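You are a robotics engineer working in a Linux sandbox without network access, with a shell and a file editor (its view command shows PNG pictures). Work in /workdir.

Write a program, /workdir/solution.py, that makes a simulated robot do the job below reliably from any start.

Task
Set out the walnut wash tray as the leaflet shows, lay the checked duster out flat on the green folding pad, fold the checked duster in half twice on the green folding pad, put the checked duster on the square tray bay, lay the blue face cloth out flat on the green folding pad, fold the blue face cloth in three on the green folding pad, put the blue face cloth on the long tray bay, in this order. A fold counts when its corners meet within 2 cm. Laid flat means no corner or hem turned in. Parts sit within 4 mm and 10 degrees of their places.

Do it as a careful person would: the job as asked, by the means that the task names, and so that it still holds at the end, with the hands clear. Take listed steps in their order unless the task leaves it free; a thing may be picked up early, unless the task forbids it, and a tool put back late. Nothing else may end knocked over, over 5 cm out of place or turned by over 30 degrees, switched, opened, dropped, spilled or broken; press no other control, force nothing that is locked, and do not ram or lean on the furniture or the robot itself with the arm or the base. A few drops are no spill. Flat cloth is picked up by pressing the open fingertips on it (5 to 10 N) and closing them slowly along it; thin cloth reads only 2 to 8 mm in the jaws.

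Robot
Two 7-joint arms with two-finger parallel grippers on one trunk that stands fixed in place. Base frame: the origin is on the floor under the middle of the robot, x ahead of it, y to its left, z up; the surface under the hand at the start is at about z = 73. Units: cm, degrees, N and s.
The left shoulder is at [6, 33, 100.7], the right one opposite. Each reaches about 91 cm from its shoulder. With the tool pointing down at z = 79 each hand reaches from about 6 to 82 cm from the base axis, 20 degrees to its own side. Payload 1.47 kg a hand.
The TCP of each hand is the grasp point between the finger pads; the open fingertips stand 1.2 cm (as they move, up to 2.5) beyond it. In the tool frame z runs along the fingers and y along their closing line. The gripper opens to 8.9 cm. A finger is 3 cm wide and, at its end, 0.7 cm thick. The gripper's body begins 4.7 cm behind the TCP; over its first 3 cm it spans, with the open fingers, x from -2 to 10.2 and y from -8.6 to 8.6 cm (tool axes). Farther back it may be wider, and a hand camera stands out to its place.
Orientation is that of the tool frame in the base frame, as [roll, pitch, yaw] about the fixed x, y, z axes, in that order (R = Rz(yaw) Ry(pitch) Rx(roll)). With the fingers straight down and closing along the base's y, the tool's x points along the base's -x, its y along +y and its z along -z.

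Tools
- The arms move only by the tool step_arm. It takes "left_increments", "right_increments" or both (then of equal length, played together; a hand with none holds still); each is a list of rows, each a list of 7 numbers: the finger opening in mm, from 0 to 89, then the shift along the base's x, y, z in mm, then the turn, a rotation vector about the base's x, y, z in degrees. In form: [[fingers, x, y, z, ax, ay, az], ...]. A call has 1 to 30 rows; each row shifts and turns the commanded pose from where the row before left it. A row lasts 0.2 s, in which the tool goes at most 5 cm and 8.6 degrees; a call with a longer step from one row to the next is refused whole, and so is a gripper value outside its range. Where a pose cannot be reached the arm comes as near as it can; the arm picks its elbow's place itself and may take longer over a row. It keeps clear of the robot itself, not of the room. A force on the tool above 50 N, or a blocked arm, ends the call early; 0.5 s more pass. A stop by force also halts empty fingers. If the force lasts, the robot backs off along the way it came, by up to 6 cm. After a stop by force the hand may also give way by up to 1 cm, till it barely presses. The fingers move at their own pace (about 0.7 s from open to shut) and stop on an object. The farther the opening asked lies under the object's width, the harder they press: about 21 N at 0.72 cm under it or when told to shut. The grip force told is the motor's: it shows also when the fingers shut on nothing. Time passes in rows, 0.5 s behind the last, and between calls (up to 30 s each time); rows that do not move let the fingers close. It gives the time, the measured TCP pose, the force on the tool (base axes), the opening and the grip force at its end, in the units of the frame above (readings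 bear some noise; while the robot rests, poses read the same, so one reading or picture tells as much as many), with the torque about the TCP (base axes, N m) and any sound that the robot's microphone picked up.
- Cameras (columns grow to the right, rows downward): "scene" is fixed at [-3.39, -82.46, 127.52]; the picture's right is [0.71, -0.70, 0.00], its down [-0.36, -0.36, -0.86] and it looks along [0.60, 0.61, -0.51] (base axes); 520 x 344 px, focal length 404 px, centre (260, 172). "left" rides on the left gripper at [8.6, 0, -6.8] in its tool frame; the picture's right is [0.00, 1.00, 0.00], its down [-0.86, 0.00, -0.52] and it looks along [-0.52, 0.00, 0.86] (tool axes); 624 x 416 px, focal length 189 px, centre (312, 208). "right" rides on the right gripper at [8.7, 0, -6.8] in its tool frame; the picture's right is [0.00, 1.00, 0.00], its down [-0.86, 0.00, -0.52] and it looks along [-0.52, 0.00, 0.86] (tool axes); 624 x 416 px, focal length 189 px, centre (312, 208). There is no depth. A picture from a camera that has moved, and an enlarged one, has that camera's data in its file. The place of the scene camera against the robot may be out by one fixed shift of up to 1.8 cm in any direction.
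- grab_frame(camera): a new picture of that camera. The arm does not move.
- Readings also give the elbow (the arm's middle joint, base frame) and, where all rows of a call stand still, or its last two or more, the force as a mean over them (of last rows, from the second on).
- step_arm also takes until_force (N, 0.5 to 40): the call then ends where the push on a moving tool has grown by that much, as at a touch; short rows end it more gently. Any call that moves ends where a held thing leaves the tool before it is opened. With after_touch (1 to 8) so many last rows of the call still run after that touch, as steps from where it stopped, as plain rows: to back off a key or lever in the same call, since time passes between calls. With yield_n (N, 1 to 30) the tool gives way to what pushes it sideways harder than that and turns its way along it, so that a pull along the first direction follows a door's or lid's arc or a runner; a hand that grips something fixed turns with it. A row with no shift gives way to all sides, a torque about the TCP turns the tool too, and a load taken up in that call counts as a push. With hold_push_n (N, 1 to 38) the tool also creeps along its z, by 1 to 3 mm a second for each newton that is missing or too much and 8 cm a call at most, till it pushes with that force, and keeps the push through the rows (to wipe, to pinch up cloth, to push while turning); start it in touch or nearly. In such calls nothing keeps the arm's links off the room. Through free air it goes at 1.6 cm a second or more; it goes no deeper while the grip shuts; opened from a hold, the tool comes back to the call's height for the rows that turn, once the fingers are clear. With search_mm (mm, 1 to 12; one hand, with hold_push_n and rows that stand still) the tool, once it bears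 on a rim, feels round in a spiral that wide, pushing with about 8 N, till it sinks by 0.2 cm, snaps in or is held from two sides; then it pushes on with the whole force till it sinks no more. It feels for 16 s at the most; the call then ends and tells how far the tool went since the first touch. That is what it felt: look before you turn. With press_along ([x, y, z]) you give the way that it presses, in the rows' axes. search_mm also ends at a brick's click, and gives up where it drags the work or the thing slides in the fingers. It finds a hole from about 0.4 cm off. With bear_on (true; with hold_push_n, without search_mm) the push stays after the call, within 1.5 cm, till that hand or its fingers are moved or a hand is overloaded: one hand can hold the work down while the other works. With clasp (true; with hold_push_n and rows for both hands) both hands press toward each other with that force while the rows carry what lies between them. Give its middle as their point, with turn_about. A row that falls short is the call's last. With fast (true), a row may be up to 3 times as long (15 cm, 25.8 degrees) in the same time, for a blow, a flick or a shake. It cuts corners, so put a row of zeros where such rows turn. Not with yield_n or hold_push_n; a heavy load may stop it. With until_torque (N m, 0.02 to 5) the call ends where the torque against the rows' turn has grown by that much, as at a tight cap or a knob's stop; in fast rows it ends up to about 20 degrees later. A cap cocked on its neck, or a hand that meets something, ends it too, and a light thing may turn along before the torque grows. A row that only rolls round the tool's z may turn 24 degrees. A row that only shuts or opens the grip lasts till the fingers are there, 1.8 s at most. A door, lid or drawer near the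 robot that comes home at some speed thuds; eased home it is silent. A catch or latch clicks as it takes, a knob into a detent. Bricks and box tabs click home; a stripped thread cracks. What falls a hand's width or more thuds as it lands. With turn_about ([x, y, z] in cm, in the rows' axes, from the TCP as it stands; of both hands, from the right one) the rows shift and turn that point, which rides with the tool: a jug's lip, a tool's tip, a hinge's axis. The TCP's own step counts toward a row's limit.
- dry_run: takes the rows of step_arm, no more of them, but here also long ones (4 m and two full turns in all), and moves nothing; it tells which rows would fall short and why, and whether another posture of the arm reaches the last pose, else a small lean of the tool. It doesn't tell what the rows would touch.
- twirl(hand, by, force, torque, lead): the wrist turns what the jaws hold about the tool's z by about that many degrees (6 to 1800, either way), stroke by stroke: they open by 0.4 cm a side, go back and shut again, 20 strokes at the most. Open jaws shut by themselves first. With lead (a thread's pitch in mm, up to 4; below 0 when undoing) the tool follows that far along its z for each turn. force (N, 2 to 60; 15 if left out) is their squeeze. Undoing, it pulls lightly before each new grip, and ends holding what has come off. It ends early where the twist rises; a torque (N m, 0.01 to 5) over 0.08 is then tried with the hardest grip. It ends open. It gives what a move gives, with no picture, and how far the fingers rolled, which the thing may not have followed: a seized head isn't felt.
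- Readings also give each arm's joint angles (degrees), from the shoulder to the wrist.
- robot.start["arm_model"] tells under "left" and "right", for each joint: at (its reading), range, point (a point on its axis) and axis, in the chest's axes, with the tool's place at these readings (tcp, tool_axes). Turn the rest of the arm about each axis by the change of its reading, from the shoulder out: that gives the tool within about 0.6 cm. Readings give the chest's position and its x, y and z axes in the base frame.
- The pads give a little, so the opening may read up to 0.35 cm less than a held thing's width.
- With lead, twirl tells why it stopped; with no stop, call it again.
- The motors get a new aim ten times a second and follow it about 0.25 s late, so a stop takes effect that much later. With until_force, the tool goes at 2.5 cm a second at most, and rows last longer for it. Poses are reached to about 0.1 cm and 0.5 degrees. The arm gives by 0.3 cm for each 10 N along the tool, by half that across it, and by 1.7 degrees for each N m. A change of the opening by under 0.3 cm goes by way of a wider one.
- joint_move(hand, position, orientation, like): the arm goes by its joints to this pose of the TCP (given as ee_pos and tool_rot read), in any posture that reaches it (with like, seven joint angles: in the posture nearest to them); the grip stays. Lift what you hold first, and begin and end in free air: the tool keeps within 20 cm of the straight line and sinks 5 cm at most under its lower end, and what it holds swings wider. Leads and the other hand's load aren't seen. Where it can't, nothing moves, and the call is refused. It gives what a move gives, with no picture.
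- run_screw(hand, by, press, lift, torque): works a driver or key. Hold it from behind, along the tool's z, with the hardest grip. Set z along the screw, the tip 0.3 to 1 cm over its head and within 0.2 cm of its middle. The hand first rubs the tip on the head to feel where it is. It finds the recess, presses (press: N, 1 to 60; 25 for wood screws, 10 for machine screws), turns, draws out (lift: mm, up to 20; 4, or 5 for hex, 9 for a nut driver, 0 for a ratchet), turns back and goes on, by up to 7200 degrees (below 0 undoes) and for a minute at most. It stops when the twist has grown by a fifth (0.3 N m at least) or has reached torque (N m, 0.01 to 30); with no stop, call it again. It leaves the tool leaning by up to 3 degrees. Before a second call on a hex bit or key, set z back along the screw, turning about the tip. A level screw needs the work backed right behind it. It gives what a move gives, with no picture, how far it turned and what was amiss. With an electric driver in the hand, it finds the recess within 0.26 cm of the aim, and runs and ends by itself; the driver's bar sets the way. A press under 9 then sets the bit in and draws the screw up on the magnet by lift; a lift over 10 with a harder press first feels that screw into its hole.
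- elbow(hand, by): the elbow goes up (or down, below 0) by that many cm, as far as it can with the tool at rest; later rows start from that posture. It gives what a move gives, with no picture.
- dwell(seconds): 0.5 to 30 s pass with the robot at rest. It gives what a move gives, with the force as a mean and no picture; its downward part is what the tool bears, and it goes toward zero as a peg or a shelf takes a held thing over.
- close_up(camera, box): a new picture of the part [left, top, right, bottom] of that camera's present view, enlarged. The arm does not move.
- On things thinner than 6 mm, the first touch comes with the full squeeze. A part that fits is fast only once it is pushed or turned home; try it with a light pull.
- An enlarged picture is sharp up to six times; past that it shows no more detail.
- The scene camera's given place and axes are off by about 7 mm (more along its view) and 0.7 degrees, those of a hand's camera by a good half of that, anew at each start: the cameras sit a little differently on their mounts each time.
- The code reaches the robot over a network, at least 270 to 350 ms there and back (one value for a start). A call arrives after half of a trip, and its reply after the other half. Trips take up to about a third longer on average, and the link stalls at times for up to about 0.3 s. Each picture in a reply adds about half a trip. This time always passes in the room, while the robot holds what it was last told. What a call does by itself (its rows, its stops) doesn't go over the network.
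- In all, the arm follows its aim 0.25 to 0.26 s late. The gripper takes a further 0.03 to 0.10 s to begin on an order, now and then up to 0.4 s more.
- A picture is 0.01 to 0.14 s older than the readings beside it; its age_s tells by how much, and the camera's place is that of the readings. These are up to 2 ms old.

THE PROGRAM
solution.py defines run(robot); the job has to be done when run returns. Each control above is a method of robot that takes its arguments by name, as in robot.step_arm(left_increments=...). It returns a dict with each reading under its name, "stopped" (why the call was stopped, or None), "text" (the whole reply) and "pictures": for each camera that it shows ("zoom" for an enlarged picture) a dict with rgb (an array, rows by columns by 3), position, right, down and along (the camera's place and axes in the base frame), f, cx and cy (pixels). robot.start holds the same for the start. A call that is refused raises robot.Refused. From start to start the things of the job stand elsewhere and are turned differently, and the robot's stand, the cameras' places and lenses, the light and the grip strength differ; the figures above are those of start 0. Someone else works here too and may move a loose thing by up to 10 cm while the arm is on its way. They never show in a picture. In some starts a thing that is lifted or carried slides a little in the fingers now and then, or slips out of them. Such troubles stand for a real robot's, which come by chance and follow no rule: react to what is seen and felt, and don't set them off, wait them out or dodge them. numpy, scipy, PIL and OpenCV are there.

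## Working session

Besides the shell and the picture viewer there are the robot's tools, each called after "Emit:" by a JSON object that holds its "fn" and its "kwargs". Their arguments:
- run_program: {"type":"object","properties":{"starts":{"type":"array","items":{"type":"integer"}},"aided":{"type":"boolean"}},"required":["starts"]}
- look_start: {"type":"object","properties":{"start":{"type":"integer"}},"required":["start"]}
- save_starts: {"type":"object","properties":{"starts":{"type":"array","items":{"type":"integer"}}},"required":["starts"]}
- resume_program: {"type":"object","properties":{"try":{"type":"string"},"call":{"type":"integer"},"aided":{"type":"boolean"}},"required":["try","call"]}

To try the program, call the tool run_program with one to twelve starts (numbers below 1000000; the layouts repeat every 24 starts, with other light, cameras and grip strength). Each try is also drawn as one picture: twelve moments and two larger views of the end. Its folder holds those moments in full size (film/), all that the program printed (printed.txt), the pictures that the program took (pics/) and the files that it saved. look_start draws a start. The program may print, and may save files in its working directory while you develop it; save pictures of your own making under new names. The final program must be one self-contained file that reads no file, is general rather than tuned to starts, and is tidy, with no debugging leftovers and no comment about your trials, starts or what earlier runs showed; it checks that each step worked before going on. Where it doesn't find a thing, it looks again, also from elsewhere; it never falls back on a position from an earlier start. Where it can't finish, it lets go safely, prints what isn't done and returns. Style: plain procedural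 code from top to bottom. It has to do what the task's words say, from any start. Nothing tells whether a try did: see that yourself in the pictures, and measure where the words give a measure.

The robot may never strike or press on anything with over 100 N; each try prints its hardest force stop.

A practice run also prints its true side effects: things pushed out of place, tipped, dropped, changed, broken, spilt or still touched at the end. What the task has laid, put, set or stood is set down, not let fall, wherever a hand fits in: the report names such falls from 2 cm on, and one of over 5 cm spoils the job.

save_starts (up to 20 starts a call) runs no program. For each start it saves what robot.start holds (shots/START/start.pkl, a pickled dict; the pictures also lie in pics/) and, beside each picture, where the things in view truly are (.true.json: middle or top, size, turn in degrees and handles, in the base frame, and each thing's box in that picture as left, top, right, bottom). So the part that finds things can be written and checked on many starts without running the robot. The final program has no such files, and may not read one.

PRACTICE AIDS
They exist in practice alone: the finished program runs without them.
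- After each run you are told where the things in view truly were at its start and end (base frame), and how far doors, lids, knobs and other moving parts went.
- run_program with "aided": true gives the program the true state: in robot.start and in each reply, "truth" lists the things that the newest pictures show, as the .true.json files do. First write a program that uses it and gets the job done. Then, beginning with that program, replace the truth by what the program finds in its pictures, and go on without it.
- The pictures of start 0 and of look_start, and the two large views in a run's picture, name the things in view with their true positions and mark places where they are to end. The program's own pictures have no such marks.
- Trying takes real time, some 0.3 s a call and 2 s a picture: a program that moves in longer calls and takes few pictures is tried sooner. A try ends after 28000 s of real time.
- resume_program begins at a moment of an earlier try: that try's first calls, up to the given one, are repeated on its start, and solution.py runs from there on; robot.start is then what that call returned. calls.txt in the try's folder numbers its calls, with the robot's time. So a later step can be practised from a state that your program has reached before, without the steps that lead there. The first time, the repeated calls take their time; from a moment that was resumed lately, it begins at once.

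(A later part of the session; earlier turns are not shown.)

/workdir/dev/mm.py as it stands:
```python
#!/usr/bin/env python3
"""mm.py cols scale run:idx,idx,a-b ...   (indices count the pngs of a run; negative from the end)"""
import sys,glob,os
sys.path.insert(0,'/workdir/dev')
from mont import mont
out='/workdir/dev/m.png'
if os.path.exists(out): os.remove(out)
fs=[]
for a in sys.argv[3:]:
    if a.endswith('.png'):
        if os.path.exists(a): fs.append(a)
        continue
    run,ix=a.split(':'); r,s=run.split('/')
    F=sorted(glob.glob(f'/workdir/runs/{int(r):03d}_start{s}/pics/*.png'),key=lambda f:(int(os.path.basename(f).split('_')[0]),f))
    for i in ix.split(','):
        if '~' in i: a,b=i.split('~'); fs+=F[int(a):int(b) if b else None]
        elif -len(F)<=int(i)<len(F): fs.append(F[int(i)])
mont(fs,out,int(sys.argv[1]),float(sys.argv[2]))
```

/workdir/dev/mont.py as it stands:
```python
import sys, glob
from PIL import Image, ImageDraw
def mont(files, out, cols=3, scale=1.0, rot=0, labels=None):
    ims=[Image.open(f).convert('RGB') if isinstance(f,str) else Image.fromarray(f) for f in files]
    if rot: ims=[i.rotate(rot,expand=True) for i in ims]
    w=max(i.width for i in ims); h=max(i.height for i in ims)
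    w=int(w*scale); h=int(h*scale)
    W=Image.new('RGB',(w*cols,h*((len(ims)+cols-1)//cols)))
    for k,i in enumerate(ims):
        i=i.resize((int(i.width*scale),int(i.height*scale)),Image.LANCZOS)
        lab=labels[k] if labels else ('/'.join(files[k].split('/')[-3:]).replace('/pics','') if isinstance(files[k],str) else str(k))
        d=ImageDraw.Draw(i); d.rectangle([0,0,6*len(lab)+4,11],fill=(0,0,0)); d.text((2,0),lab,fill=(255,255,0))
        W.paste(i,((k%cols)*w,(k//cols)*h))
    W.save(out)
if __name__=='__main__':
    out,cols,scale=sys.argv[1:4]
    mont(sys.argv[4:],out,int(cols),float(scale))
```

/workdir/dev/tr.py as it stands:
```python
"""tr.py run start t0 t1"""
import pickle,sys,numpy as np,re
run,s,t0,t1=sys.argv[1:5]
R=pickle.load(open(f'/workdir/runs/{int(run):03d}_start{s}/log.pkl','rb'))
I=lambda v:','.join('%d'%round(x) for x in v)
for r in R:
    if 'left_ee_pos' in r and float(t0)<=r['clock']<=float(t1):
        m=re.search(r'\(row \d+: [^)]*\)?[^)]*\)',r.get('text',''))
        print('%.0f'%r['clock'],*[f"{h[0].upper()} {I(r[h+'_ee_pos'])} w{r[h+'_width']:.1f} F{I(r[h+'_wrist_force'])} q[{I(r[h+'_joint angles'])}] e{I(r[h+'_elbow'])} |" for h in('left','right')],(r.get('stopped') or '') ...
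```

Emit:
{"fn": "run_program", "kwargs": {"starts": [720,721,722,723,724,725,726,727,730,735,738,742]}}

```text
start 720: the program ran to its end; ended at 3562 s after 1338 calls; force stops 0; side effects: none; picture: runs/031_start720/film.png
truly, at the start (base frame, cm): white soap dish middle [74.2, -0.9, 74.2], turned -75.0 degrees; lilac guest soap middle [70.5, 12.4, 74.2], turned 88.0 degrees; teal tooth mug middle [73.8, -13.5, 77.2], turned -121.0 degrees; green shampoo bottle middle [72.5, -29.0, 76.6], turned -93.0 degrees; orange shower gel bottle middle [74.1, -38.0, 76.6], turned 12.0 degrees; pink lotion bottle middle [71.8, -22.5, 76.6], turned 65.0 degrees; checked duster middle [43.1, 19.0, 74.8]; green folding pad top [50.5, -11.5, 73.3], turned 90.0 degrees; square tray bay top [44.3, -41.2, 73.6], turned 90.0 degrees; blue face cloth middle [63.1, 24.0, 75.3]; long tray bay top [50.5, -56.6, 73.6], turned 90.0 degrees; walnut wash tray middle [50.5, -47.5, 73.9], turned -90.0 degrees
truly, at the end (base frame, cm): white soap dish middle [62.5, -37.2, 74.8], turned -90.0 degrees; lilac guest soap middle [62.5, -37.0, 76.0], turned 91.0 degrees; teal tooth mug middle [62.5, -47.1, 77.8], turned -122.0 degrees; green shampoo bottle middle [56.2, -35.0, 77.2], turned -85.0 degrees; orange shower gel bottle middle [56.4, -41.3, 77.2], turned -89.0 degrees; pink lotion bottle middle [56.4, -47.4, 77.2], turned -89.0 degrees; checked duster middle [43.9, -41.1, 74.1]; green folding pad top [50.5, -11.5, 73.3], turned 90.0 degrees; square tray bay top [44.3, -41.2, 73.6], turned 90.0 degrees; blue face cloth middle [54.0, -11.7, 73.6]; long tray bay top [50.5, -56.6, 73.6], turned 90.0 degrees; walnut wash tray middle [50.5, -47.5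, 73.9], turned -90.0 degrees
Stopped: the blue face cloth would not lie flat - not done: blue face cloth

start 721: the program ran to its end; ended at 1527 s after 601 calls; force stops 3, the hardest at 79 N; side effects: none; picture: runs/031_start721/film.png
truly, at the start (base frame, cm): white soap dish middle [74.7, 0.9, 74.2], turned -101.0 degrees; lilac guest soap middle [73.0, 21.9, 74.2], turned 25.0 degrees; teal tooth mug middle [76.5, -12.9, 77.2], turned -168.0 degrees; green shampoo bottle middle [70.5, -25.4, 76.6], turned -102.0 degrees; orange shower gel bottle middle [70.1, -36.2, 76.6], turned 90.0 degrees; pink lotion bottle middle [80.8, -29.3, 76.6], turned 148.0 degrees; checked duster middle [46.2, 28.5, 75.0]; green folding pad top [50.5, -1.5, 73.3], turned 90.0 degrees; square tray bay top [44.3, -31.2, 73.6], turned 90.0 degrees; blue face cloth middle [62.8, 29.7, 75.2]; long tray bay top [50.5, -46.6, 73.6], turned 90.0 degrees
truly, at the end (base frame, cm): white soap dish middle [62.6, -27.1, 74.8], turned -90.0 degrees; lilac guest soap middle [62.7, -27.1, 76.0], turned 90.0 degrees; teal tooth mug middle [62.5, -36.8, 77.8], turned -169.0 degrees; green shampoo bottle middle [56.3, -25.0, 77.2], turned -90.0 degrees; orange shower gel bottle middle [56.3, -31.1, 77.2], turned -89.0 degrees; pink lotion bottle middle [56.4, -37.3, 77.2], turned -89.0 degrees; checked duster middle [44.5, -30.4, 74.0]; green folding pad top [50.5, -1.5, 73.3], turned 90.0 degrees; square tray bay top [44.3, -31.2, 73.6], turned 90.0 degrees; blue face cloth middle [50.3, -47.0, 74.3]; long tray bay top [50.5, -46.6, 73.6], turned 90.0 degrees; walnut wash tray middle [50.5, -37.5, 73.9], turned -90.0 degrees

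start 722: the program ran to its end; ended at 1921 s after 731 calls; force stops 0; side effects: none; picture: runs/031_start722/film.png
truly, at the start (base frame, cm): white soap dish middle [68.3, 12.1, 74.2], turned -98.0 degrees; lilac guest soap middle [62.5, 27.7, 74.2], turned 56.0 degrees; teal tooth mug middle [66.5, -12.3, 77.2], turned -39.0 degrees; green shampoo bottle middle [65.5, -20.2, 76.6], turned -61.0 degrees; orange shower gel bottle middle [61.4, -5.0, 76.6], turned 177.0 degrees; pink lotion bottle middle [65.6, 3.7, 76.6], turned 81.0 degrees; checked duster middle [27.2, 39.6, 75.0]; green folding pad top [40.5, 8.5, 73.3], turned 90.0 degrees; square tray bay top [34.3, -21.2, 73.6], turned 90.0 degrees; blue face cloth middle [45.9, 36.1, 74.8]; long tray bay top [40.5, -36.6, 73.6], turned 90.0 degrees; walnut wash tray middle [40.5, -27.5, 73.9], turned -90.0 degrees
truly, at the end (base frame, cm): white soap dish middle [52.6, -17.1, 74.8], turned -90.0 degrees; lilac guest soap middle [52.7, -17.1, 76.0], turned 90.0 degrees; teal tooth mug middle [52.4, -26.9, 77.8], turned -40.0 degrees; green shampoo bottle middle [46.3, -14.9, 77.2], turned -93.0 degrees; orange shower gel bottle middle [46.4, -21.2, 77.2], turned -92.0 degrees; pink lotion bottle middle [46.4, -27.3, 77.2], turned -93.0 degrees; checked duster middle [34.5, -20.0, 74.2]; green folding pad top [40.5, 8.5, 73.3], turned 90.0 degrees; square tray bay top [34.2, -21.2, 73.6], turned 90.0 degrees; blue face cloth middle [40.5, -36.5, 74.2]; long tray bay top [40.5, -36.6, 73.6], turned 90.0 degrees; walnut wash tray middle [40.5, -27.5, 73.9], turned -90.0 degrees

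start 723: the program ran to its end; ended at 1872 s after 722 calls; force stops 1, the hardest at 50 N; side effects: none; picture: runs/031_start723/film.png
truly, at the start (base frame, cm): white soap dish middle [71.1, -2.7, 74.2], turned -87.0 degrees; lilac guest soap middle [70.3, 11.3, 74.2], turned 56.0 degrees; teal tooth mug middle [68.9, -14.0, 77.2], turned -161.0 degrees; green shampoo bottle middle [69.6, -42.3, 76.6], turned -92.0 degrees; orange shower gel bottle middle [70.7, -26.9, 76.6], turned 104.0 degrees; pink lotion bottle middle [75.4, -37.0, 76.6], turned -172.0 degrees; checked duster middle [35.9, 15.7, 75.4]; green folding pad top [45.5, -6.5, 73.3], turned 90.0 degrees; square tray bay top [39.3, -36.2, 73.6], turned 90.0 degrees; blue face cloth middle [58.1, 25.9, 75.0]; long tray bay top [45.5, -51.6, 73.6], turned 90.0 degrees; walnut wash tray middle [45.5, -42.5, 73.9], turned -90.0 degrees
truly, at the end (base frame, cm): white soap dish middle [57.5, -32.2, 74.8], turned -90.0 degrees; lilac guest soap middle [57.4, -32.1, 76.0], turned 90.0 degrees; teal tooth mug middle [57.5, -42.0, 77.8], turned -160.0 degrees; green shampoo bottle middle [51.2, -30.1, 77.2], turned -85.0 degrees; orange shower gel bottle middle [51.2, -36.3, 77.2], turned -85.0 degrees; pink lotion bottle middle [51.2, -42.4, 77.2], turned -90.0 degrees; checked duster middle [39.4, -34.9, 74.3]; green folding pad top [45.5, -6.5, 73.3], turned 90.0 degrees; square tray bay top [39.3, -36.2, 73.6], turned 90.0 degrees; blue face cloth middle [44.8, -51.1, 74.4]; long tray bay top [45.5, -51.6, 73.6], turned 90.0 degrees; walnut wash tray middle [45.5, -42.5, 73.9], turned -90.0 degrees

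start 724: the program ran to its end; ended at 2574 s after 973 calls; force stops 0; side effects: none; picture: runs/031_start724/film.png
truly, at the start (base frame, cm): white soap dish middle [68.6, 9.7, 74.2], turned 95.0 degrees; lilac guest soap middle [70.3, -6.7, 74.2], turned 148.0 degrees; teal tooth mug middle [71.3, -29.8, 77.2], turned 175.0 degrees; green shampoo bottle middle [67.8, -20.2, 76.6], turned -129.0 degrees; orange shower gel bottle middle [67.0, -39.1, 76.6], turned -18.0 degrees; pink lotion bottle middle [73.1, 1.2, 76.6], turned 86.0 degrees; checked duster middle [40.0, 30.1, 75.2]; green folding pad top [45.5, -1.5, 73.3], turned 90.0 degrees; square tray bay top [39.3, -31.2, 73.6], turned 90.0 degrees; blue face cloth middle [65.7, 31.2, 74.9]; long tray bay top [45.5, -46.6, 73.6], turned 90.0 degrees; walnut wash tray middle [45.5, -37.5, 73.9], turned -90.0 degrees
truly, at the end (base frame, cm): white soap dish middle [57.7, -27.0, 74.8], turned 90.0 degrees; lilac guest soap middle [57.7, -26.9, 76.0], turned 90.0 degrees; teal tooth mug middle [57.6, -36.9, 77.8], turned 175.0 degrees; green shampoo bottle middle [51.4, -24.9, 77.2], turned -84.0 degrees; orange shower gel bottle middle [51.3, -31.2, 77.2], turned -87.0 degrees; pink lotion bottle middle [51.4, -37.4, 77.2], turned -90.0 degrees; checked duster middle [53.8, -7.9, 75.3]; green folding pad top [45.5, -1.5, 73.3], turned 90.0 degrees; square tray bay top [39.3, -31.2, 73.6], turned 90.0 degrees; blue face cloth middle [65.7, 31.2, 74.9]; long tray bay top [45.5, -46.6, 73.6], turned 90.0 degrees; walnut wash tray middle [45.5, -37.5, 73.9], turned -90.0 degrees
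Stopped: the checked duster would not lie flat - not done: checked duster, blue face cloth

start 725: the program ran to its end; ended at 2457 s after 930 calls; force stops 0; side effects: none; picture: runs/031_start725/film.png
truly, at the start (base frame, cm): white soap dish middle [63.7, -1.0, 74.2], turned -78.0 degrees; lilac guest soap middle [64.8, 14.9, 74.2], turned -172.0 degrees; teal tooth mug middle [64.5, -15.6, 77.2], turned -166.0 degrees; green shampoo bottle middle [67.9, -23.6, 76.6], turned 143.0 degrees; orange shower gel bottle middle [59.9, -36.1, 76.6], turned -115.0 degrees; pink lotion bottle middle [71.8, -34.2, 76.6], turned -104.0 degrees; checked duster middle [27.2, 24.7, 74.5]; green folding pad top [40.5, -1.5, 73.3], turned 90.0 degrees; square tray bay top [34.3, -31.2, 73.6], turned 90.0 degrees; blue face cloth middle [50.0, 35.5, 74.9]; long tray bay top [40.5, -46.6, 73.6], turned 90.0 degrees; walnut wash tray middle [40.5, -37.5, 73.9], turned -90.0 degrees
truly, at the end (base frame, cm): white soap dish middle [52.5, -27.0, 74.8], turned -90.0 degrees; lilac guest soap middle [52.6, -26.9, 76.0], turned -90.0 degrees; teal tooth mug middle [52.5, -36.9, 77.8], turned -166.0 degrees; green shampoo bottle middle [46.4, -24.9, 77.2], turned -91.0 degrees; orange shower gel bottle middle [46.4, -31.2, 77.2], turned -93.0 degrees; pink lotion bottle middle [46.3, -37.3, 77.2], turned -94.0 degrees; checked duster middle [34.6, -30.5, 74.4]; green folding pad top [40.5, -1.5, 73.3], turned 90.0 degrees; square tray bay top [34.3, -31.2, 73.6], turned 90.0 degrees; blue face cloth middle [40.7, -46.5, 74.4]; long tray bay top [40.5, -46.6, 73.6], turned 90.0 degrees; walnut wash tray middle [40.5, -37.5, 73.9], turned -90.0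 degrees

start 726: the program ran to its end; ended at 2787 s after 1146 calls; force stops 1, the hardest at 50 N; side effects: none; picture: runs/031_start726/film.png
truly, at the start (base frame, cm): white soap dish middle [64.3, -10.0, 74.2], turned 43.0 degrees; lilac guest soap middle [64.3, 14.9, 74.2], turned 59.0 degrees; teal tooth mug middle [70.3, -34.8, 77.2], turned 148.0 degrees; green shampoo bottle middle [59.6, -46.0, 76.6], turned 169.0 degrees; orange shower gel bottle middle [62.0, -34.5, 76.6], turned -148.0 degrees; pink lotion bottle middle [63.5, -25.3, 76.6], turned -48.0 degrees; checked duster middle [28.4, 24.2, 75.0]; green folding pad top [40.5, -6.5, 73.3], turned 90.0 degrees; square tray bay top [34.3, -36.2, 73.6], turned 90.0 degrees; blue face cloth middle [51.2, 27.5, 75.4]; long tray bay top [40.5, -51.6, 73.6], turned 90.0 degrees; walnut wash tray middle [40.5, -42.5, 73.9], turned -90.0 degrees
truly, at the end (base frame, cm): white soap dish middle [52.7, -32.1, 74.8], turned 90.0 degrees; lilac guest soap middle [52.8, -32.1, 76.0], turned 90.0 degrees; teal tooth mug middle [52.7, -41.8, 77.8], turned 147.0 degrees; green shampoo bottle middle [46.4, -30.0, 77.2], turned -89.0 degrees; orange shower gel bottle middle [46.4, -36.1, 77.2], turned -89.0 degrees; pink lotion bottle middle [46.4, -42.3, 77.2], turned -90.0 degrees; checked duster middle [34.9, -35.5, 74.0]; green folding pad top [40.5, -6.5, 73.3], turned 90.0 degrees; square tray bay top [34.3, -36.2, 73.6], turned 90.0 degrees; blue face cloth middle [49.4, -62.6, 75.1]; long tray bay top [40.5, -51.6, 73.6], turned 90.0 degrees; walnut wash tray middle [40.5, -42.5, 73.9], turned -90.0 degrees
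Stopped: the blue face cloth would not lie flat - not done: blue face cloth

start 727: the program ran to its end; ended at 4527 s after 1820 calls; force stops 4, the hardest at 50 N; side effects: none; picture: runs/031_start727/film.png
truly, at the start (base frame, cm): white soap dish middle [70.5, 9.1, 74.2], turned 20.0 degrees; lilac guest soap middle [72.4, 22.8, 74.2], turned -38.0 degrees; teal tooth mug middle [72.5, -7.2, 77.2], turned -80.0 degrees; green shampoo bottle middle [67.2, -22.5, 76.6], turned -173.0 degrees; orange shower gel bottle middle [70.0, -39.1, 76.6], turned -28.0 degrees; pink lotion bottle middle [66.6, -16.6, 76.6], turned 102.0 degrees; checked duster middle [37.4, 34.1, 74.8]; green folding pad top [45.5, 3.5, 73.3], turned 90.0 degrees; square tray bay top [39.3, -26.2, 73.6], turned 90.0 degrees; blue face cloth middle [57.0, 33.1, 75.1]; long tray bay top [45.5, -41.6, 73.6], turned 90.0 degrees
truly, at the end (base frame, cm): white soap dish middle [57.6, -22.1, 74.8], turned 91.0 degrees; lilac guest soap middle [57.5, -22.2, 76.0], turned -89.0 degrees; teal tooth mug middle [57.7, -32.0, 77.8], turned -78.0 degrees; green shampoo bottle middle [51.2, -20.1, 77.2], turned -92.0 degrees; orange shower gel bottle middle [51.3, -26.4, 77.2], turned -88.0 degrees; pink lotion bottle middle [51.4, -32.6, 77.2], turned -88.0 degrees; checked duster middle [39.3, -25.6, 74.2]; green folding pad top [45.5, 3.5, 73.3], turned 90.0 degrees; square tray bay top [39.3, -26.4, 73.6], turned 90.0 degrees; blue face cloth middle [52.8, -51.6, 75.1]; long tray bay top [45.6, -41.7, 73.6], turned 90.0 degrees; walnut wash tray middle [45.6, -32.6, 73.9], turned -90.0 degrees
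Not done: a corner of the checked duster stays turned in
Stopped: the blue face cloth would not lie flat - not done: blue face cloth

start 730: the program ran to its end; ended at 2988 s after 1139 calls; force stops 0; side effects: none; picture: runs/031_start730/film.png
truly, at the start (base frame, cm): white soap dish middle [69.2, 15.5, 74.2], turned -91.0 degrees; lilac guest soap middle [68.0, 28.3, 74.2], turned -153.0 degrees; teal tooth mug middle [68.7, 5.5, 77.2], turned -169.0 degrees; green shampoo bottle middle [65.4, -18.7, 76.6], turned -118.0 degrees; orange shower gel bottle middle [67.2, -8.1, 76.6], turned 25.0 degrees; pink lotion bottle middle [71.5, -22.2, 76.6], turned 118.0 degrees; checked duster middle [34.0, 35.1, 75.4]; green folding pad top [45.5, 8.5, 73.3], turned 90.0 degrees; square tray bay top [39.3, -21.2, 73.6], turned 90.0 degrees; blue face cloth middle [57.3, 44.7, 75.0]; long tray bay top [45.5, -36.6, 73.6], turned 90.0 degrees; walnut wash tray middle [45.5, -27.5, 73.9], turned -90.0 degrees; wash tray leaflet middle [85.9, 3.7, 86.3], turned -88.0 degrees
truly, at the end (base frame, cm): white soap dish middle [57.4, -17.0, 75.4], turned -90.0 degrees; lilac guest soap middle [57.3, -17.0, 76.6], turned -90.0 degrees; teal tooth mug middle [57.4, -27.1, 77.8], turned -169.0 degrees; green shampoo bottle middle [51.0, -15.1, 77.2], turned -88.0 degrees; orange shower gel bottle middle [51.0, -21.3, 77.2], turned -91.0 degrees; pink lotion bottle middle [51.1, -27.4, 77.2], turned -88.0 degrees; checked duster middle [38.7, -20.7, 74.1]; green folding pad top [45.5, 8.5, 73.3], turned 90.0 degrees; square tray bay top [39.1, -21.3, 73.6], turned 90.0 degrees; blue face cloth middle [45.5, -36.5, 74.1]; long tray bay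 top [45.4, -36.7, 73.6], turned 90.0 degrees; walnut wash tray middle [45.4, -27.6, 73.9], turned -90.0 degrees

start 735: the program ran to its end; ended at 2220 s after 849 calls; force stops 0; side effects: none; picture: runs/031_start735/film.png
truly, at the start (base frame, cm): white soap dish middle [74.0, 14.0, 74.2], turned -99.0 degrees; lilac guest soap middle [74.9, 30.2, 74.2], turned -43.0 degrees; teal tooth mug middle [72.7, 2.6, 77.2], turned -93.0 degrees; green shampoo bottle middle [70.3, -13.8, 76.6], turned -130.0 degrees; orange shower gel bottle middle [69.8, -5.9, 76.6], turned -35.0 degrees; pink lotion bottle middle [77.5, -11.1, 76.6], turned 18.0 degrees; checked duster middle [34.3, 34.3, 72.8]; green folding pad top [50.5, 8.5, 73.3], turned 90.0 degrees; square tray bay top [44.3, -21.2, 73.6], turned 90.0 degrees; blue face cloth middle [59.0, 43.8, 75.1]; long tray bay top [50.5, -36.6, 73.6], turned 90.0 degrees; walnut wash tray middle [50.5, -27.5, 73.9], turned -90.0 degrees
truly, at the end (base frame, cm): white soap dish middle [62.6, -17.1, 74.8], turned -90.0 degrees; lilac guest soap middle [62.8, -17.0, 76.0], turned -90.0 degrees; teal tooth mug middle [62.7, -27.0, 77.8], turned -92.0 degrees; green shampoo bottle middle [56.4, -15.0, 77.2], turned -93.0 degrees; orange shower gel bottle middle [56.3, -21.1, 77.2], turned -92.0 degrees; pink lotion bottle middle [56.4, -27.3, 77.2], turned -94.0 degrees; checked duster middle [44.5, -19.7, 74.3]; green folding pad top [50.5, 8.5, 73.3], turned 90.0 degrees; square tray bay top [44.2, -21.2, 73.6], turned 90.0 degrees; blue face cloth middle [50.5, -36.3, 74.3]; long tray bay top [50.5, -36.6, 73.6], turned 90.0 degrees; walnut wash tray middle [50.5, -27.5, 73.9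], turned -90.0 degrees

start 738: the program ran to its end; ended at 2191 s after 860 calls; force stops 0; side effects: none; picture: runs/031_start738/film.png
truly, at the start (base frame, cm): white soap dish middle [71.1, 6.3, 74.2], turned -164.0 degrees; lilac guest soap middle [70.9, 21.4, 74.2], turned 61.0 degrees; teal tooth mug middle [72.7, -4.7, 77.2], turned -160.0 degrees; green shampoo bottle middle [75.0, -11.7, 76.6], turned -15.0 degrees; orange shower gel bottle middle [66.7, -24.6, 76.6], turned 82.0 degrees; pink lotion bottle middle [73.7, -31.9, 76.6], turned 160.0 degrees; checked duster middle [40.0, 31.1, 74.9]; green folding pad top [45.5, 3.5, 73.3], turned 90.0 degrees; square tray bay top [39.3, -26.2, 73.6], turned 90.0 degrees; blue face cloth middle [58.5, 29.4, 75.0]; long tray bay top [45.5, -41.6, 73.6], turned 90.0 degrees; walnut wash tray middle [45.5, -32.5, 73.9], turned -90.0 degrees
truly, at the end (base frame, cm): white soap dish middle [57.6, -22.2, 74.8], turned -90.0 degrees; lilac guest soap middle [57.7, -22.2, 76.0], turned 90.0 degrees; teal tooth mug middle [57.7, -31.8, 77.8], turned -159.0 degrees; green shampoo bottle middle [51.3, -19.9, 77.2], turned -88.0 degrees; orange shower gel bottle middle [51.4, -26.2, 77.2], turned -90.0 degrees; pink lotion bottle middle [51.3, -32.3, 77.2], turned -90.0 degrees; checked duster middle [39.4, -25.5, 74.4]; green folding pad top [45.5, 3.5, 73.3], turned 90.0 degrees; square tray bay top [39.3, -26.2, 73.6], turned 90.0 degrees; blue face cloth middle [45.7, -41.0, 74.2]; long tray bay top [45.5, -41.6, 73.6], turned 90.0 degrees; walnut wash tray middle [45.5, -32.5, 73.9], turned -90.0 degrees

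start 742: the program ran to its end; ended at 1633 s after 638 calls; force stops 0; side effects: none; picture: runs/031_start742/film.png
truly, at the start (base frame, cm): white soap dish middle [75.2, 8.2, 74.2], turned -83.0 degrees; lilac guest soap middle [75.4, 18.2, 74.2], turned -156.0 degrees; teal tooth mug middle [76.7, -2.0, 77.2], turned 38.0 degrees; green shampoo bottle middle [77.5, -31.7, 76.6], turned -106.0 degrees; orange shower gel bottle middle [70.9, -9.1, 76.6], turned 172.0 degrees; pink lotion bottle middle [70.7, -16.5, 76.6], turned -92.0 degrees; checked duster middle [39.6, 30.5, 74.6]; green folding pad top [50.5, 3.5, 73.3], turned 90.0 degrees; square tray bay top [44.3, -26.2, 73.6], turned 90.0 degrees; blue face cloth middle [60.5, 32.4, 75.2]; long tray bay top [50.5, -41.6, 73.6], turned 90.0 degrees; walnut wash tray middle [50.5, -32.5, 73.9], turned -90.0 degrees
truly, at the end (base frame, cm): white soap dish middle [62.5, -22.1, 74.8], turned -90.0 degrees; lilac guest soap middle [62.4, -22.2, 76.0], turned -90.0 degrees; teal tooth mug middle [62.7, -32.1, 77.8], turned 38.0 degrees; green shampoo bottle middle [56.2, -20.1, 77.2], turned -86.0 degrees; orange shower gel bottle middle [56.2, -26.3, 77.2], turned -88.0 degrees; pink lotion bottle middle [56.3, -32.5, 77.2], turned -86.0 degrees; checked duster middle [44.0, -25.8, 74.1]; green folding pad top [50.5, 3.5, 73.3], turned 90.0 degrees; square tray bay top [44.3, -26.2, 73.6], turned 90.0 degrees; blue face cloth middle [50.3, -42.1, 74.2]; long tray bay top [50.5, -41.6, 73.6], turned 90.0 degrees; walnut wash tray middle [50.5, -32.5, 73.9], turned -90.0 degrees
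```

```bash
cd /workdir && python3 dev/sm.py 31 720 724 726 727
```

```text
720 T724 189 H 682 s 687 V M !the hem was not caught! 641 R 708 s 765 763 s 768 769 s 772 771 V M 670 s 681 R M 679 s 764 
      1146s FOLD-c 209[14.4 15.6 13.9 14.1]g0.9#90 u=0.44 210 H 397 H 688 s 756 s 771 
      1525s FOLD-c 201[14.9 14.7 13.6 13.9]g0.7#126 u=-0.24 PUT 189[14.0 13.4 14.3 13.3]g0.5#131 u,o,s=-0.06,-2.21,0.0 118 H 505 V 603 s 602 R 617 s 605 594 V 601 s 605 s 612 R 561 s 586 V 581 s 578 R 549 s 587 V 518 R 509 V 599 s 596 R 562 s 590 V 579 s 598 R 567 s 595 V 583 s 575 R 571 s 586 V M 517 R 563 s 589 V 578 s 576 R 571 s 598 V 569 s 590 R 568 s 594 V 586 s 580 R 548 s 588 V 565 s 587 R 569 s 594 V 572 s 564 R 563 s 590 V 589 s 588 R 567 s 588 V 586 s 506 H 389 R 481 V 557 s 545 R 547 s 562 V 587 !the blue face cloth would not li! END3562 rt=7562
724 T642 150 H 667 s 718 V M 708 s 758 s 773 774 s 773 R M !the hem was not caught! 687 V !the hem was not caught! 663 R !a corner slipped! 247 H !the cloth is not in the jaws! 204 H !the cloth is not in the jaws! 216 H !the cloth is not in the jaws! 190 H !the cloth is not in the jaws! 187 H !stopped in row 7 (left hand): th! 167 H !the cloth is not in the jaws! 181 H !the cloth is not in the jaws! 221 H !the lowest point of the cloth is! 208 200 H !the lowest point of the cloth is! 221 218 H !the cloth is not in the jaws! 223 H !the cloth is not in the jaws! 218 244 H !the cloth is not in the jaws! 196 H !the cloth is not in the jaws! 161 156 H !the cloth is not in the jaws! 169 H !stopped in row 13 (left hand): t! 177 H !the cloth is not in the jaws! 234 H !the cloth is not in the jaws! 196 183 H !the cloth is not in the jaws! 246 244 H !the cloth is not in the jaws! 178 175 H !the cloth is not in the jaws! 178 H !the cloth is not in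 the jaws! 164 180 H !the cloth is not in the jaws! 219 H !the cloth is not in the jaws! 154 H !the cloth is not in the jaws! 256 H !the cloth is not in the jaws! 186 H !the cloth is not in the jaws! 171 H !the cloth is not in the jaws! 189 H !the cloth is not in the jaws! 183 H !the cloth is not in the jaws! 240 H !the cloth is not in the jaws! 233 H !the cloth is not in the jaws! 166 H !the cloth is not in the jaws! 214 H !the cloth is not in the jaws! 230 220 H !the cloth is not in the jaws! 292 H !the cloth is not in the jaws! 228 212 H !the cloth is not in the jaws! 176 162 H !the cloth is not in the jaws! 136 207 H !the cloth is not in the jaws! 169 H !the cloth is not in the jaws! 134 160 H !stopped in row 9 (left hand): th! 185 H !the cloth is not in the jaws! 270 H !the cloth is not in the jaws! 206 229 H !the cloth is not in the jaws! 222 !the checked duster would not lie! END2574 rt=4469
726 T631 179 180 H 741 s 764 
      761s FOLD-c 203[14.4 14.1 14.2 14.2]g0.2#74 u=-0.34 PUT 192[13.6 14.1 14.0 13.6]g0.3#79 u,o,s=-0.19,-2.4,0.0 135 H 522 V 590 s 596 R 605 s 627 
      1081s FOLD-b [13.8 13.8] 235[25.3 9.8 24.6 9.2]g0.5#99 u=0.69 234 H 534 V 618 
      1254s FOLD-b [14.0 14.0] 207[8.5 25.6 8.2 24.3]g0.4#113 u=-0.6 PUT 182[11.5 13.9 14.0 15.7]g0.9#120 u,o,s=8.04,7.67,0.0 182 H M M M !the cloth was not caught! 184 188 H M M M !the cloth was not caught! 205 205 H M 267 H 290 H 289 H 550 s 623 
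      1921s FOLD-b [14.1 13.8] 216[8.5 25.6 8.8 24.8]g0.5#170 u=-0.31 PUT 129[14.1 13.1 13.0 8.7]g2.3#177 u,o,s=8.95,7.73,0.0 146 H !stopped in row 9 (right hand): t! 130 148 H M M M !the cloth was not caught! 129 148 H M M M !the cloth was not caught! 130 148 H M M M !the cloth was not caught! 128 148 H M M M !the cloth was not caught! 130 148 H M M M !the cloth was not caught! 130 148 H M M M !the cloth was not caught! 129 148 H M M M !the cloth was not caught! 128 148 H M M M !the cloth was not caught! 129 148 H M M M !the cloth was not caught! 129 148 H M M M !the cloth was not caught! 129 148 !the blue face cloth would not li! END2787 rt=5349
727 T625 174 165 H 604 V M 652 R M 584 H M 563 V 488 H 597 R 607 H M 507 V 687 s 750 s 773 774 
      1354s FOLD-c !the left hand did not get there! 209 H 688 s 762 
      1529s FOLD-c 193[14.7 13.6 14.7 13.4]g1.6#119 u=0.33 193 H 614 V 759 760 
      1812s FOLD-c 196[13.6 14.2 14.5 14.3]g0.9#139 u=-0.02 PUT 191[12.4 12.0 15.2 18.3]g4.0#144 u,o,s=2.71,0.33,0.0 197 H M 539 V 585 H 449 H 645 H 594 R 730 735 s 766 
      2505s FOLD-c 204[14.4 14.5 14.4 14.2]g1.5#185 u=0.16 PUT 195[14.0 14.0 13.8 14.3]g1.3#190 u,o,s=-0.34,-1.95,0.0 131 H 516 V 538 R 549 s 559 V 596 s 586 R 605 607 s 626 625 s 636 s 637 
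      2971s FOLD-b [13.7 14.1] 218[25.4 9.4 25.1 8.1]g0.9#217 u=0.27 218 H 291 H 582 s 629 
      3225s FOLD-b [14.0 14.3] 208[24.8 8.6 25.5 8.0]g0.4#239 u=-0.53 PUT 113[11.4 10.0 13.6 9.4]g1.0#246 u,o,s=10.58,7.64,0.0 122 H M M M !the cloth was not caught! 110 121 H M M !stopped in row 4 (right hand): t! 112 121 H M M M !the cloth was not caught! 111 121 H M M M !the cloth was not caught! 111 121 H M M M !the cloth was not caught! 111 122 H M M M !the cloth was not caught! 111 121 H M M M !the cloth was not caught! 111 121 H M M M !the cloth was not caught! 111 121 H M M M !the cloth was not caught! 110 121 H M M M !the cloth was not caught! 111 121 H M !stopped in row 10 (right hand): ! 111 121 H !stopped in row 16 (right hand): ! 109 122 H M M M !the cloth was not caught! 110 121 H M M M !the cloth was not caught! 110 121 H M M M !the cloth was not caught! 111 121 H M M M !the cloth was not caught! 110 121 H M !stopped in row 6 (right hand): t! 111 121 H M M M !the cloth was not caught! 110 121 !the blue face cloth would not li! END4527 rt=9737
```

```bash
cd /workdir && python3 dev/sm.py 31 721 722 723 725 730 735 738 742; head -40 runs/031_start730/log.txt | cut -c1-200
```

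```text
721 !stopped in row 3 (right hand): t !the pink lotion bottle has slid  T621 165 H 723 s 774 
      770s FOLD-c 209[14.7 14.9 14.0 14.3]g0.7#76 u=-0.27 PUT 194[13.9 13.4 14.2 14.2]g0.5#81 u,o,s=-0.3,-2.23,0.0 129 H !stopped in row 9 (left hand): th! 111 H 545 V 557 s 564 R 606 s 632 
      1129s FOLD-b [13.8 13.8] 241[25.0 9.6 24.8 9.9]g0.7#102 u=0.77 241 H 534 V 547 s 554 R 531 V 582 s 627 
      1407s FOLD-b [13.6 13.4] 236[26.1 9.2 25.9 9.1]g0.6#120 u=0.13 PUT 204[8.8 24.7 8.3 23.8]g1.0#127 u,o,s=-0.86,-1.64,0.0 END1527 rt=3318
722 T632 160 151 H M 589 V 661 s 746 750 
      836s FOLD-c 198[13.5 14.0 14.4 14.6]g0.5#76 u=-0.12 PUT 196[15.3 13.8 13.4 14.3]g1.6#81 u,o,s=-0.1,-1.52,0.0 158 H 539 V 566 s 626 
      1088s FOLD-b [13.6 14.1] 244[9.9 24.7 9.7 25.2]g0.4#96 u=0.8 244 H 533 V 626 s 635 637 s 641 
      1322s FOLD-b [13.3 13.3] 239[9.0 26.1 9.4 26.3]g0.5#113 u=0.29 239 H 544 V 570 s 628 
      1514s FOLD-b [12.9 13.5] 230[25.7 9.4 25.9 8.5]g0.7#128 u=0.33 230 H 563 s 569 V 582 s 587 R 554 s 619 623 
      1788s FOLD-b [13.1 13.1] 240[25.9 9.3 26.0 9.3]g0.3#147 u=0.2 PUT 224[9.3 24.9 9.4 24.0]g1.7#154 u,o,s=-0.22,-1.7,0.0 END1920 rt=4195
723 !the white soap dish is not in th T663 185 168 H M 602 V 661 s 756 761 s 767 
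      878s FOLD-c 198[14.5 14.4 13.9 13.7]g0.6#80 u=-0.12 PUT 192[13.3 13.5 14.7 14.5]g1.4#85 u,o,s=-0.19,-1.73,0.0 135 H 484 V 590 s 602 R 586 s 609 s 606 V 612 s 618 s 617 !stopped in row 5 (right hand): t! 622 s 626 627 
      1325s FOLD-b [14.1 13.8] 234[9.4 25.0 9.5 24.7]g0.3#109 u=0.37 234 H 276 H 536 V 601 s 622 630 s 634 s 634 633 R 616 s 634 
      1744s FOLD-b [13.3 12.9] 216[7.8 26.7 8.9 25.5]g0.5#141 u=-0.23 PUT 212[9.0 24.6 8.3 25.8]g1.8#148 u,o,s=-0.12,-0.94,0.0 END1872 rt=3671
725 T629 195 219 H 636 V 772 777 
      796s FOLD-c 180[15.1 14.1 14.5 11.4]g2.3#75 u=1.65 180 H 144 H 735 s 775 
      1135s FOLD-c 204[14.7 14.3 14.1 14.1]g0.3#101 u=-0.42 PUT 194[14.1 13.9 13.4 14.5]g0.5#106 u,o,s=-0.31,-1.76,0.0 176 H M 294 H 560 s 599 V 605 s 631 
      1531s FOLD-b [13.2 12.9] 232[8.2 26.5 9.5 26.1]g0.7#130 u=0.45 231 H 544 V 456 H 295 H 272 H 520 R 586 s 632 
      2101s FOLD-b [13.7 13.4] 232[8.5 26.2 9.5 25.8]g0.5#173 u=0.43 232 H 537 V 574 s 621 621 s 629 
      2328s FOLD-b [14.0 13.7] 218[8.7 25.5 8.7 24.6]g0.5#190 u=-0.37 PUT 201[7.8 24.1 9.0 24.1]g1.2#197 u,o,s=-0.74,-1.92,0.0 END2456 rt=5817
730 T706 158 162 H 283 298 H 365 H 658 V 647 R 746 s 773 
      1130s FOLD-c 205[14.6 14.3 14.2 14.3]g0.5#98 u=-0.47 PUT 195[14.3 13.6 13.9 14.1]g0.3#103 u,o,s=-0.35,-2.24,0.0 139 H 481 V 497 H 406 R 445 V 514 R 488 H 512 V 608 614 
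      1780s FOLD-b [13.6 13.1] 236[9.3 25.7 9.1 25.9]g0.4#139 u=0.25 236 H 528 V 596 s 621 622 
      2002s FOLD-b [12.2 13.8] 215[8.2 26.5 8.0 27.2]g1.5#155 u=0.18 214 H 388 V 586 s 615 
      2239s FOLD-b [13.1 13.5] 236[25.4 9.1 26.4 9.2]g0.5#176 u=0.07 PUT 233[10.7 22.8 9.2 25.5]g1.0#183 u,o,s=0.97,-1.5,0.0 242 H 480 V 522 R 521 V 463 H 489 R 510 V 592 s 604 s 584 R 570 s 605 610 
      2856s FOLD-b [14.2 13.0] 231[8.8 24.8 10.0 25.3]g1.5#215 u=0.88 PUT 226[24.8 9.3 24.1 9.7]g1.4#222 u,o,s=-0.02,-1.93,0.0 END2988 rt=6969
735 T614 143 164 H M 695 s 770 
      762s FOLD-c 201[14.0 13.8 14.1 14.9]g1.0#74 u=-0.24 PUT 200[13.6 14.2 14.0 15.0]g0.8#79 u,o,s=-0.56,-0.56,0.0 134 H 307 H 530 V 594 s 621 s 621 
      1176s FOLD-b [13.7 13.6] 237[24.5 9.5 25.0 9.6]g0.5#109 u=0.54 236 H 576 s 603 V 606 s 619 s 626 
      1405s FOLD-b [13.9 14.2] 216[8.3 24.7 9.0 25.1]g0.4#126 u=-0.1 PUT 214[7.8 25.3 10.0 24.2]g1.3#133 u,o,s=0.3,-2.06,0.0 221 H 275 H 472 V 569 s 617 
      1858s FOLD-b [14.3 13.8] 224[8.6 24.8 9.3 25.2]g0.3#163 u=0.19 PUT 230[10.1 23.0 9.7 25.8]g1.3#170 u,o,s=0.37,-1.97,0.0 238 H 552 s 615 
      2087s FOLD-b [14.0 13.9] 206[25.5 8.2 24.9 8.1]g0.9#184 u=-0.42 PUT 209[25.0 7.3 25.1 9.4]g1.0#191 u,o,s=-0.31,-1.13,0.0 END2220 rt=5185
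738 !the lilac guest soap is not in t T671 169 H M 635 V 757 s 776 
      858s FOLD-c !the left hand did not get there! 202 H 411 V M 646 R 718 s 769 
      1166s FOLD-c 189[12.6 12.7 16.0 14.7]g1.5#95 u=0.83 189 H 166 H M 335 H M 534 V 656 R 737 744 743 s 763 
      1720s FOLD-c 200[14.0 14.0 14.0 14.9]g1.4#136 u=0.05 PUT 195[13.7 13.6 14.0 14.7]g1.2#141 u,o,s=-0.34,-1.8,0.0 143 H 459 V 602 s 612 s 621 
      2066s FOLD-b [13.0 13.3] 220[25.8 8.5 26.3 8.4]g0.6#169 u=-0.57 PUT 224[9.2 24.0 8.9 27.0]g1.0#176 u,o,s=-0.46,-1.99,0.0 END2191 rt=5190
742 T631 214 221 H M 597 V M 655 R 672 s 718 V 745 
      902s FOLD-c 204[14.1 14.0 14.7 14.3]g0.5#77 u=-0.39 PUT 194[13.8 13.8 13.9 14.1]g0.4#82 u,o,s=-0.3,-2.04,0.0 145 H 476 V 607 s 622 s 608 R 597 s 637 
      1229s FOLD-b [14.1 14.3] 214[8.9 24.8 8.2 25.5]g0.2#103 u=-0.24 PUT 209[22.1 8.2 24.7 10.1]g1.2#110 u,o,s=0.41,-2.09,0.0 215 H 539 V 621 s 632 
      1505s FOLD-b [14.5 14.2] 212[8.7 24.6 8.2 25.6]g0.3#125 u=-0.36 PUT 198[23.7 8.8 22.9 8.7]g2.0#132 u,o,s=0.07,-1.59,0.0 END1633 rt=3427
27s #7 mount [-0.27, -0.57, -0.24, 0.02, 0.2, -0.27, -0.37, 45.46, 8.44, 0.09, 73.19] [160, 114, 127] 0.01
44s #10 mount [0.14, -0.25, 0.52, -0.08, -0.2, -0.04, -0.71, 45.37, 8.34, 0.07, 73.12] [160, 112, 128] 0.01
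53s #11 tray [45.38, -27.66, 0.14] 351 0.58
56s #12 tray [45.38, -27.58, 0.12] 220 0.58
59s #14 leaflet [[31.93, -26.84], [30.01, 17.16]]
71s #17 survey [('pink', [71.2, -22.0]), ('green', [65.4, -18.3]), ('white', [69.2, 15.4]), ('lilac', [67.9, 28.2]), ('teal', [68.7, 5.6])]
74s #19 part white [69.13, 15.52, 88.8] [9.01, 5.62] true [0.0, 0.0, 0.0, 0.0, 0.0]
74s #19 fetch white left [69.13, 15.52, 75.59] [268.8, 0.0, -0.0] 5.6 7.4 room 1.61
86s #19 took 5.59 [-0.0, -0.02, -0.04]
86s #19 carry 76.4 [-7.97, 0.69]
105s #19 stood [-0.0, 0.01, 0.0] 5.59
115s #21 part white [47.31, 5.23, 88.62] [8.96, 5.57] true [0.0, 0.0, 0.0, 0.0, 0.0]
128s #21 took 5.62 [-0.05, 0.13, 0.04]
128s #21 carry 76.4 [3.0, -7.42]
146s #21 rim [-0.98, -0.03, 1.21]
149s #21 peck [0.05, 0.01, 1.18]
152s #21 peck [0.04, -0.04, 1.18]
156s #21 peck [0.1, -0.01, 1.21]
159s #21 peck [-0.04, 0.06, 1.19]
163s #21 peck [0.0, -0.12, 1.22]
167s #21 peck [0.06, 0.05, 1.21]
170s #21 peck [-0.18, -0.08, 1.2]
174s #21 peck [0.1, -0.11, 1.19]
178s #21 peck [0.02, 0.09, 1.24]
181s #21 peck [-0.06, -0.19, 1.22]
184s #21 peck [0.12, 0.05, 1.2]
188s #21 peck [-0.15, 0.16, 1.22]
191s #21 peck [0.1, -0.23, 1.21]
195s #21 peck [0.05, 0.25, 1.21]
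204s #21 search [0.02, -0.15, 0.53]
206s #21 home [0.11, -0.07, 0.49]
212s #23 part white [57.27, -17.07, 90.25] [9.15, 5.84] true [0.0, 0.0, 0.0, 0.0, 0.0]
212s #23 tray [45.27, -27.62, 0.41] 163 0.6
216s #24 tray [45.2, -27.72, 0.46] 297 0.65
218s #25 tray [45.28, -27.63, 0.39] 173 0.65
218s #25 sits? [0.1, 0.12] 0.14
226s #27 part lilac [67.98, 28.32, 27.03] [6.91, 3.92] true [0.0, 0.0, 0.0, 0.0, 0.0]
226s #27 fetch lilac left [67.98, 28.32, 75.77] [207.03, 0.0, -0.0] 4.0 5.8 room 4.35
238s #27 took 3.99 [0.06, -0.0, 0.03]
238s #27 carry 76.4 [-5.35, -5.95]
```

```bash
cd /workdir && python3 dev/mm.py 5 0.6 31/726:113~120,172~177 31/727:241~246 && grep -A12 'FOLDED -0.6' runs/031_start726/log.txt | cut -c1-200; python3 dev/tr.py 31 726 1315 1385 | cut -c1-230
```

```text
1288s #113 FOLDED -0.6
1297s #115 tray [40.69, -42.41, 0.06] 219 0.73
1300s #116 short of the bay 0.3 [7.95, -55.99] 0.0 0.0
1300s #116 short of the bay 0.3 [7.95, -55.99] 0.0 0.0
1316s #116 [pinched] rt=2572 L[36.48, -3.05, 76.34] w0.71 R[51.45, -1.5, 75.92] w0.72
1319s #117 [lifted] rt=2601 L[37.3, -0.95, 93.56] w0.6 R[49.84, -1.81, 92.71] w0.5
1358s #120 LOOK area 182 sides [11.5, 13.9, 14.0, 15.7] gaps [0.9, 0.0, 0.0, 0.8] mid [4.5, -54.0] K [(10, -47, 106, 1.6), (-5, -50, 93, 0.9), (-1, -60, 113, 1.4), (15, -60, 64, 2.2)]
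1358s #120 PUT 8.04 7.67 0.0
1366s #122 LOOK area 182 sides [11.3, 14.1, 13.8, 15.9] gaps [0.9, 0.0, 0.0, 0.8] mid [4.5, -54.0] K [(15, -60, 64, 2.1), (10, -47, 106, 1.6), (-5, -50, 93, 0.9), (-1, -60, 112, 1.4)]
1366s #122 HEAP
1377s #122 [pinched] rt=2836 L[35.81, 26.59, 104.07] w8.88 R[36.76, -52.38, 76.03] w0.0
1377s #122 MISS ['right']
1387s #122 [pinched] rt=2851 L[35.8, 26.59, 104.07] w8.88 R[36.65, -52.35, 76.01] w0.0
1316 L 36,-3,76 w0.7 F-6,-1,12 q[28,21,22,132,-32,27,-10] e18,24,126 | R 51,-2,76 w0.7 F6,0,9 q[22,38,13,100,-6,50,124] e26,-24,121 |  
1319 L 37,-1,94 w0.6 F0,0,0 q[53,-15,-3,154,27,5,-62] e5,35,130 | R 50,-2,93 w0.5 F0,0,0 q[20,38,16,72,3,96,120] e26,-24,121 |  
1324 L 35,-49,94 w0.6 F1,0,0 q[67,61,6,55,-19,11,-6] e16,7,111 | R 48,-51,94 w0.5 F0,0,-1 q[-18,19,-1,97,-8,90,73] e20,-37,127 |  
1327 L 34,-48,78 w0.6 F0,-2,0 q[65,81,9,48,-22,-6,-6] e18,6,100 | R 48,-51,78 w0.5 F1,0,0 q[-18,29,-2,108,-7,64,75] e24,-39,124 |  
1332 L 35,-48,78 w0.6 F13,-1,-2 q[65,81,8,47,-21,-6,-5] e18,6,100 | R 54,-51,78 w1.2 F-14,0,2 q[-19,30,-1,107,-3,53,74] e24,-39,123 |  
1334 L 35,-48,79 w0.6 F14,0,2 q[65,81,8,47,-21,-6,-5] e18,6,100 | R 55,-51,83 w1.5 F-13,1,-3 q[-18,26,-1,106,-3,58,73] e22,-39,125 |  
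1336 L 34,-48,78 w0.6 F0,0,0 q[65,81,9,48,-21,-6,-6] e18,6,100 | R 49,-51,77 w0.2 F0,0,2 q[-19,30,0,108,-8,61,75] e24,-39,124 |  
1338 L 34,-48,78 w0.6 F0,0,0 q[65,81,9,48,-21,-6,-6] e18,6,100 | R 49,-51,77 w0.2 F0,-1,4 q[-19,31,0,108,-8,62,75] e25,-39,123 |  
1342 L 27,-49,79 w1.5 F0,-1,0 q[60,76,26,54,-22,7,-12] e19,6,103 | R 49,-51,77 w0.2 F1,0,4 q[-19,31,0,108,-8,62,75] e25,-39,123 |  
1344 L 27,-49,83 w1.5 F0,0,0 q[61,70,25,54,-21,17,-11] e18,6,106 | R 49,-51,77 w0.2 F0,0,4 q[-19,31,0,108,-8,62,75] e25,-39,123 |  
1346 L 27,-49,83 w1.5 F1,0,-1 q[61,70,25,54,-21,17,-11] e18,6,106 | R 49,-61,97 w0.2 F0,0,0 q[-24,25,-5,83,-8,92,62] e21,-40,125 |  
1353 L 37,20,103 w8.9 F0,0,1 q[-6,-31,23,132,12,77,70] e-5,30,128 | R 49,-61,97 w0.2 F0,0,0 q[-24,25,-5,83,-8,92,62] e21,-40,125 |  
1354 L 36,27,104 w8.9 F1,-1,0 q[-15,-37,20,135,12,80,89] e-7,28,127 | R 49,-61,97 w0.2 F0,0,0 q[-24,25,-5,83,-8,92,62] e21,-40,125 |  
1358 L 36,27,104 w8.9 F-1,0,0 q[-15,-37,20,135,12,80,89] e-7,28,127 | R 33,-51,96 w8.9 F0,0,0 q[-24,-43,-16,158,1,47,-38] e-9,-28,125 |  
1362 L 36,27,104 w8.9 F-1,0,0 q[-15,-37,20,136,12,80,89] e-7,28,127 | R 36,-40,104 w8.9 F0,-1,0 q[-42,-38,22,136,14,80,63] e-3,-22,127 |  
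1366 L 36,27,104 w8.9 F0,0,0 q[-15,-37,20,135,12,80,90] e-7,28,127 | R 33,-52,102 w8.9 F1,0,0 q[-24,-45,-15,150,2,58,-37] e-10,-27,125 |  
1368 L 36,27,104 w8.9 F0,-1,1 q[-15,-37,20,135,12,80,90] e-7,28,127 | R 37,-52,92 w4.5 F0,0,0 q[-22,-18,-9,142,-4,55,-29] e2,-32,130 |  
1370 L 36,27,104 w8.9 F0,0,0 q[-15,-37,20,135,12,80,90] e-7,28,127 | R 37,-52,77 w4.5 F-1,1,0 q[-21,5,-11,151,2,24,-34] e13,-37,129 |  
1373 L 36,27,104 w8.9 F1,1,0 q[-15,-37,20,135,12,80,90] e-7,28,127 | R 37,-52,76 w3.4 F0,0,0 q[-21,6,-10,151,3,23,-34] e13,-37,129 | stopped in row 7 (right hand): the held  
1377 L 36,27,104 w8.9 F-1,0,0 q[-15,-37,20,135,12,80,90] e-7,28,127 | R 37,-52,76 w0.0 F-2,0,7 q[-21,6,-10,151,3,23,-34] e13,-37,129 |  
1378 L 36,27,104 w8.9 F0,0,-1 q[-15,-37,20,135,12,80,90] e-7,28,127 | R 37,-52,77 w0.0 F0,0,0 q[-21,4,-11,151,2,24,-34] e12,-36,130 | stopped in row 1 (right hand): the held  
1379 L 36,27,104 w8.9 F1,0,0 q[-15,-37,20,135,12,80,90] e-7,28,127 | R 37,-52,78 w0.0 F1,0,0 q[-21,2,-11,151,1,26,-33] e11,-36,129 |  
1381 L 36,27,104 w8.9 F1,0,0 q[-15,-37,20,135,12,80,90] e-7,28,127 | R 37,-52,76 w5.2 F0,1,0 q[-21,6,-11,151,3,24,-34] e13,-37,130 |  
```

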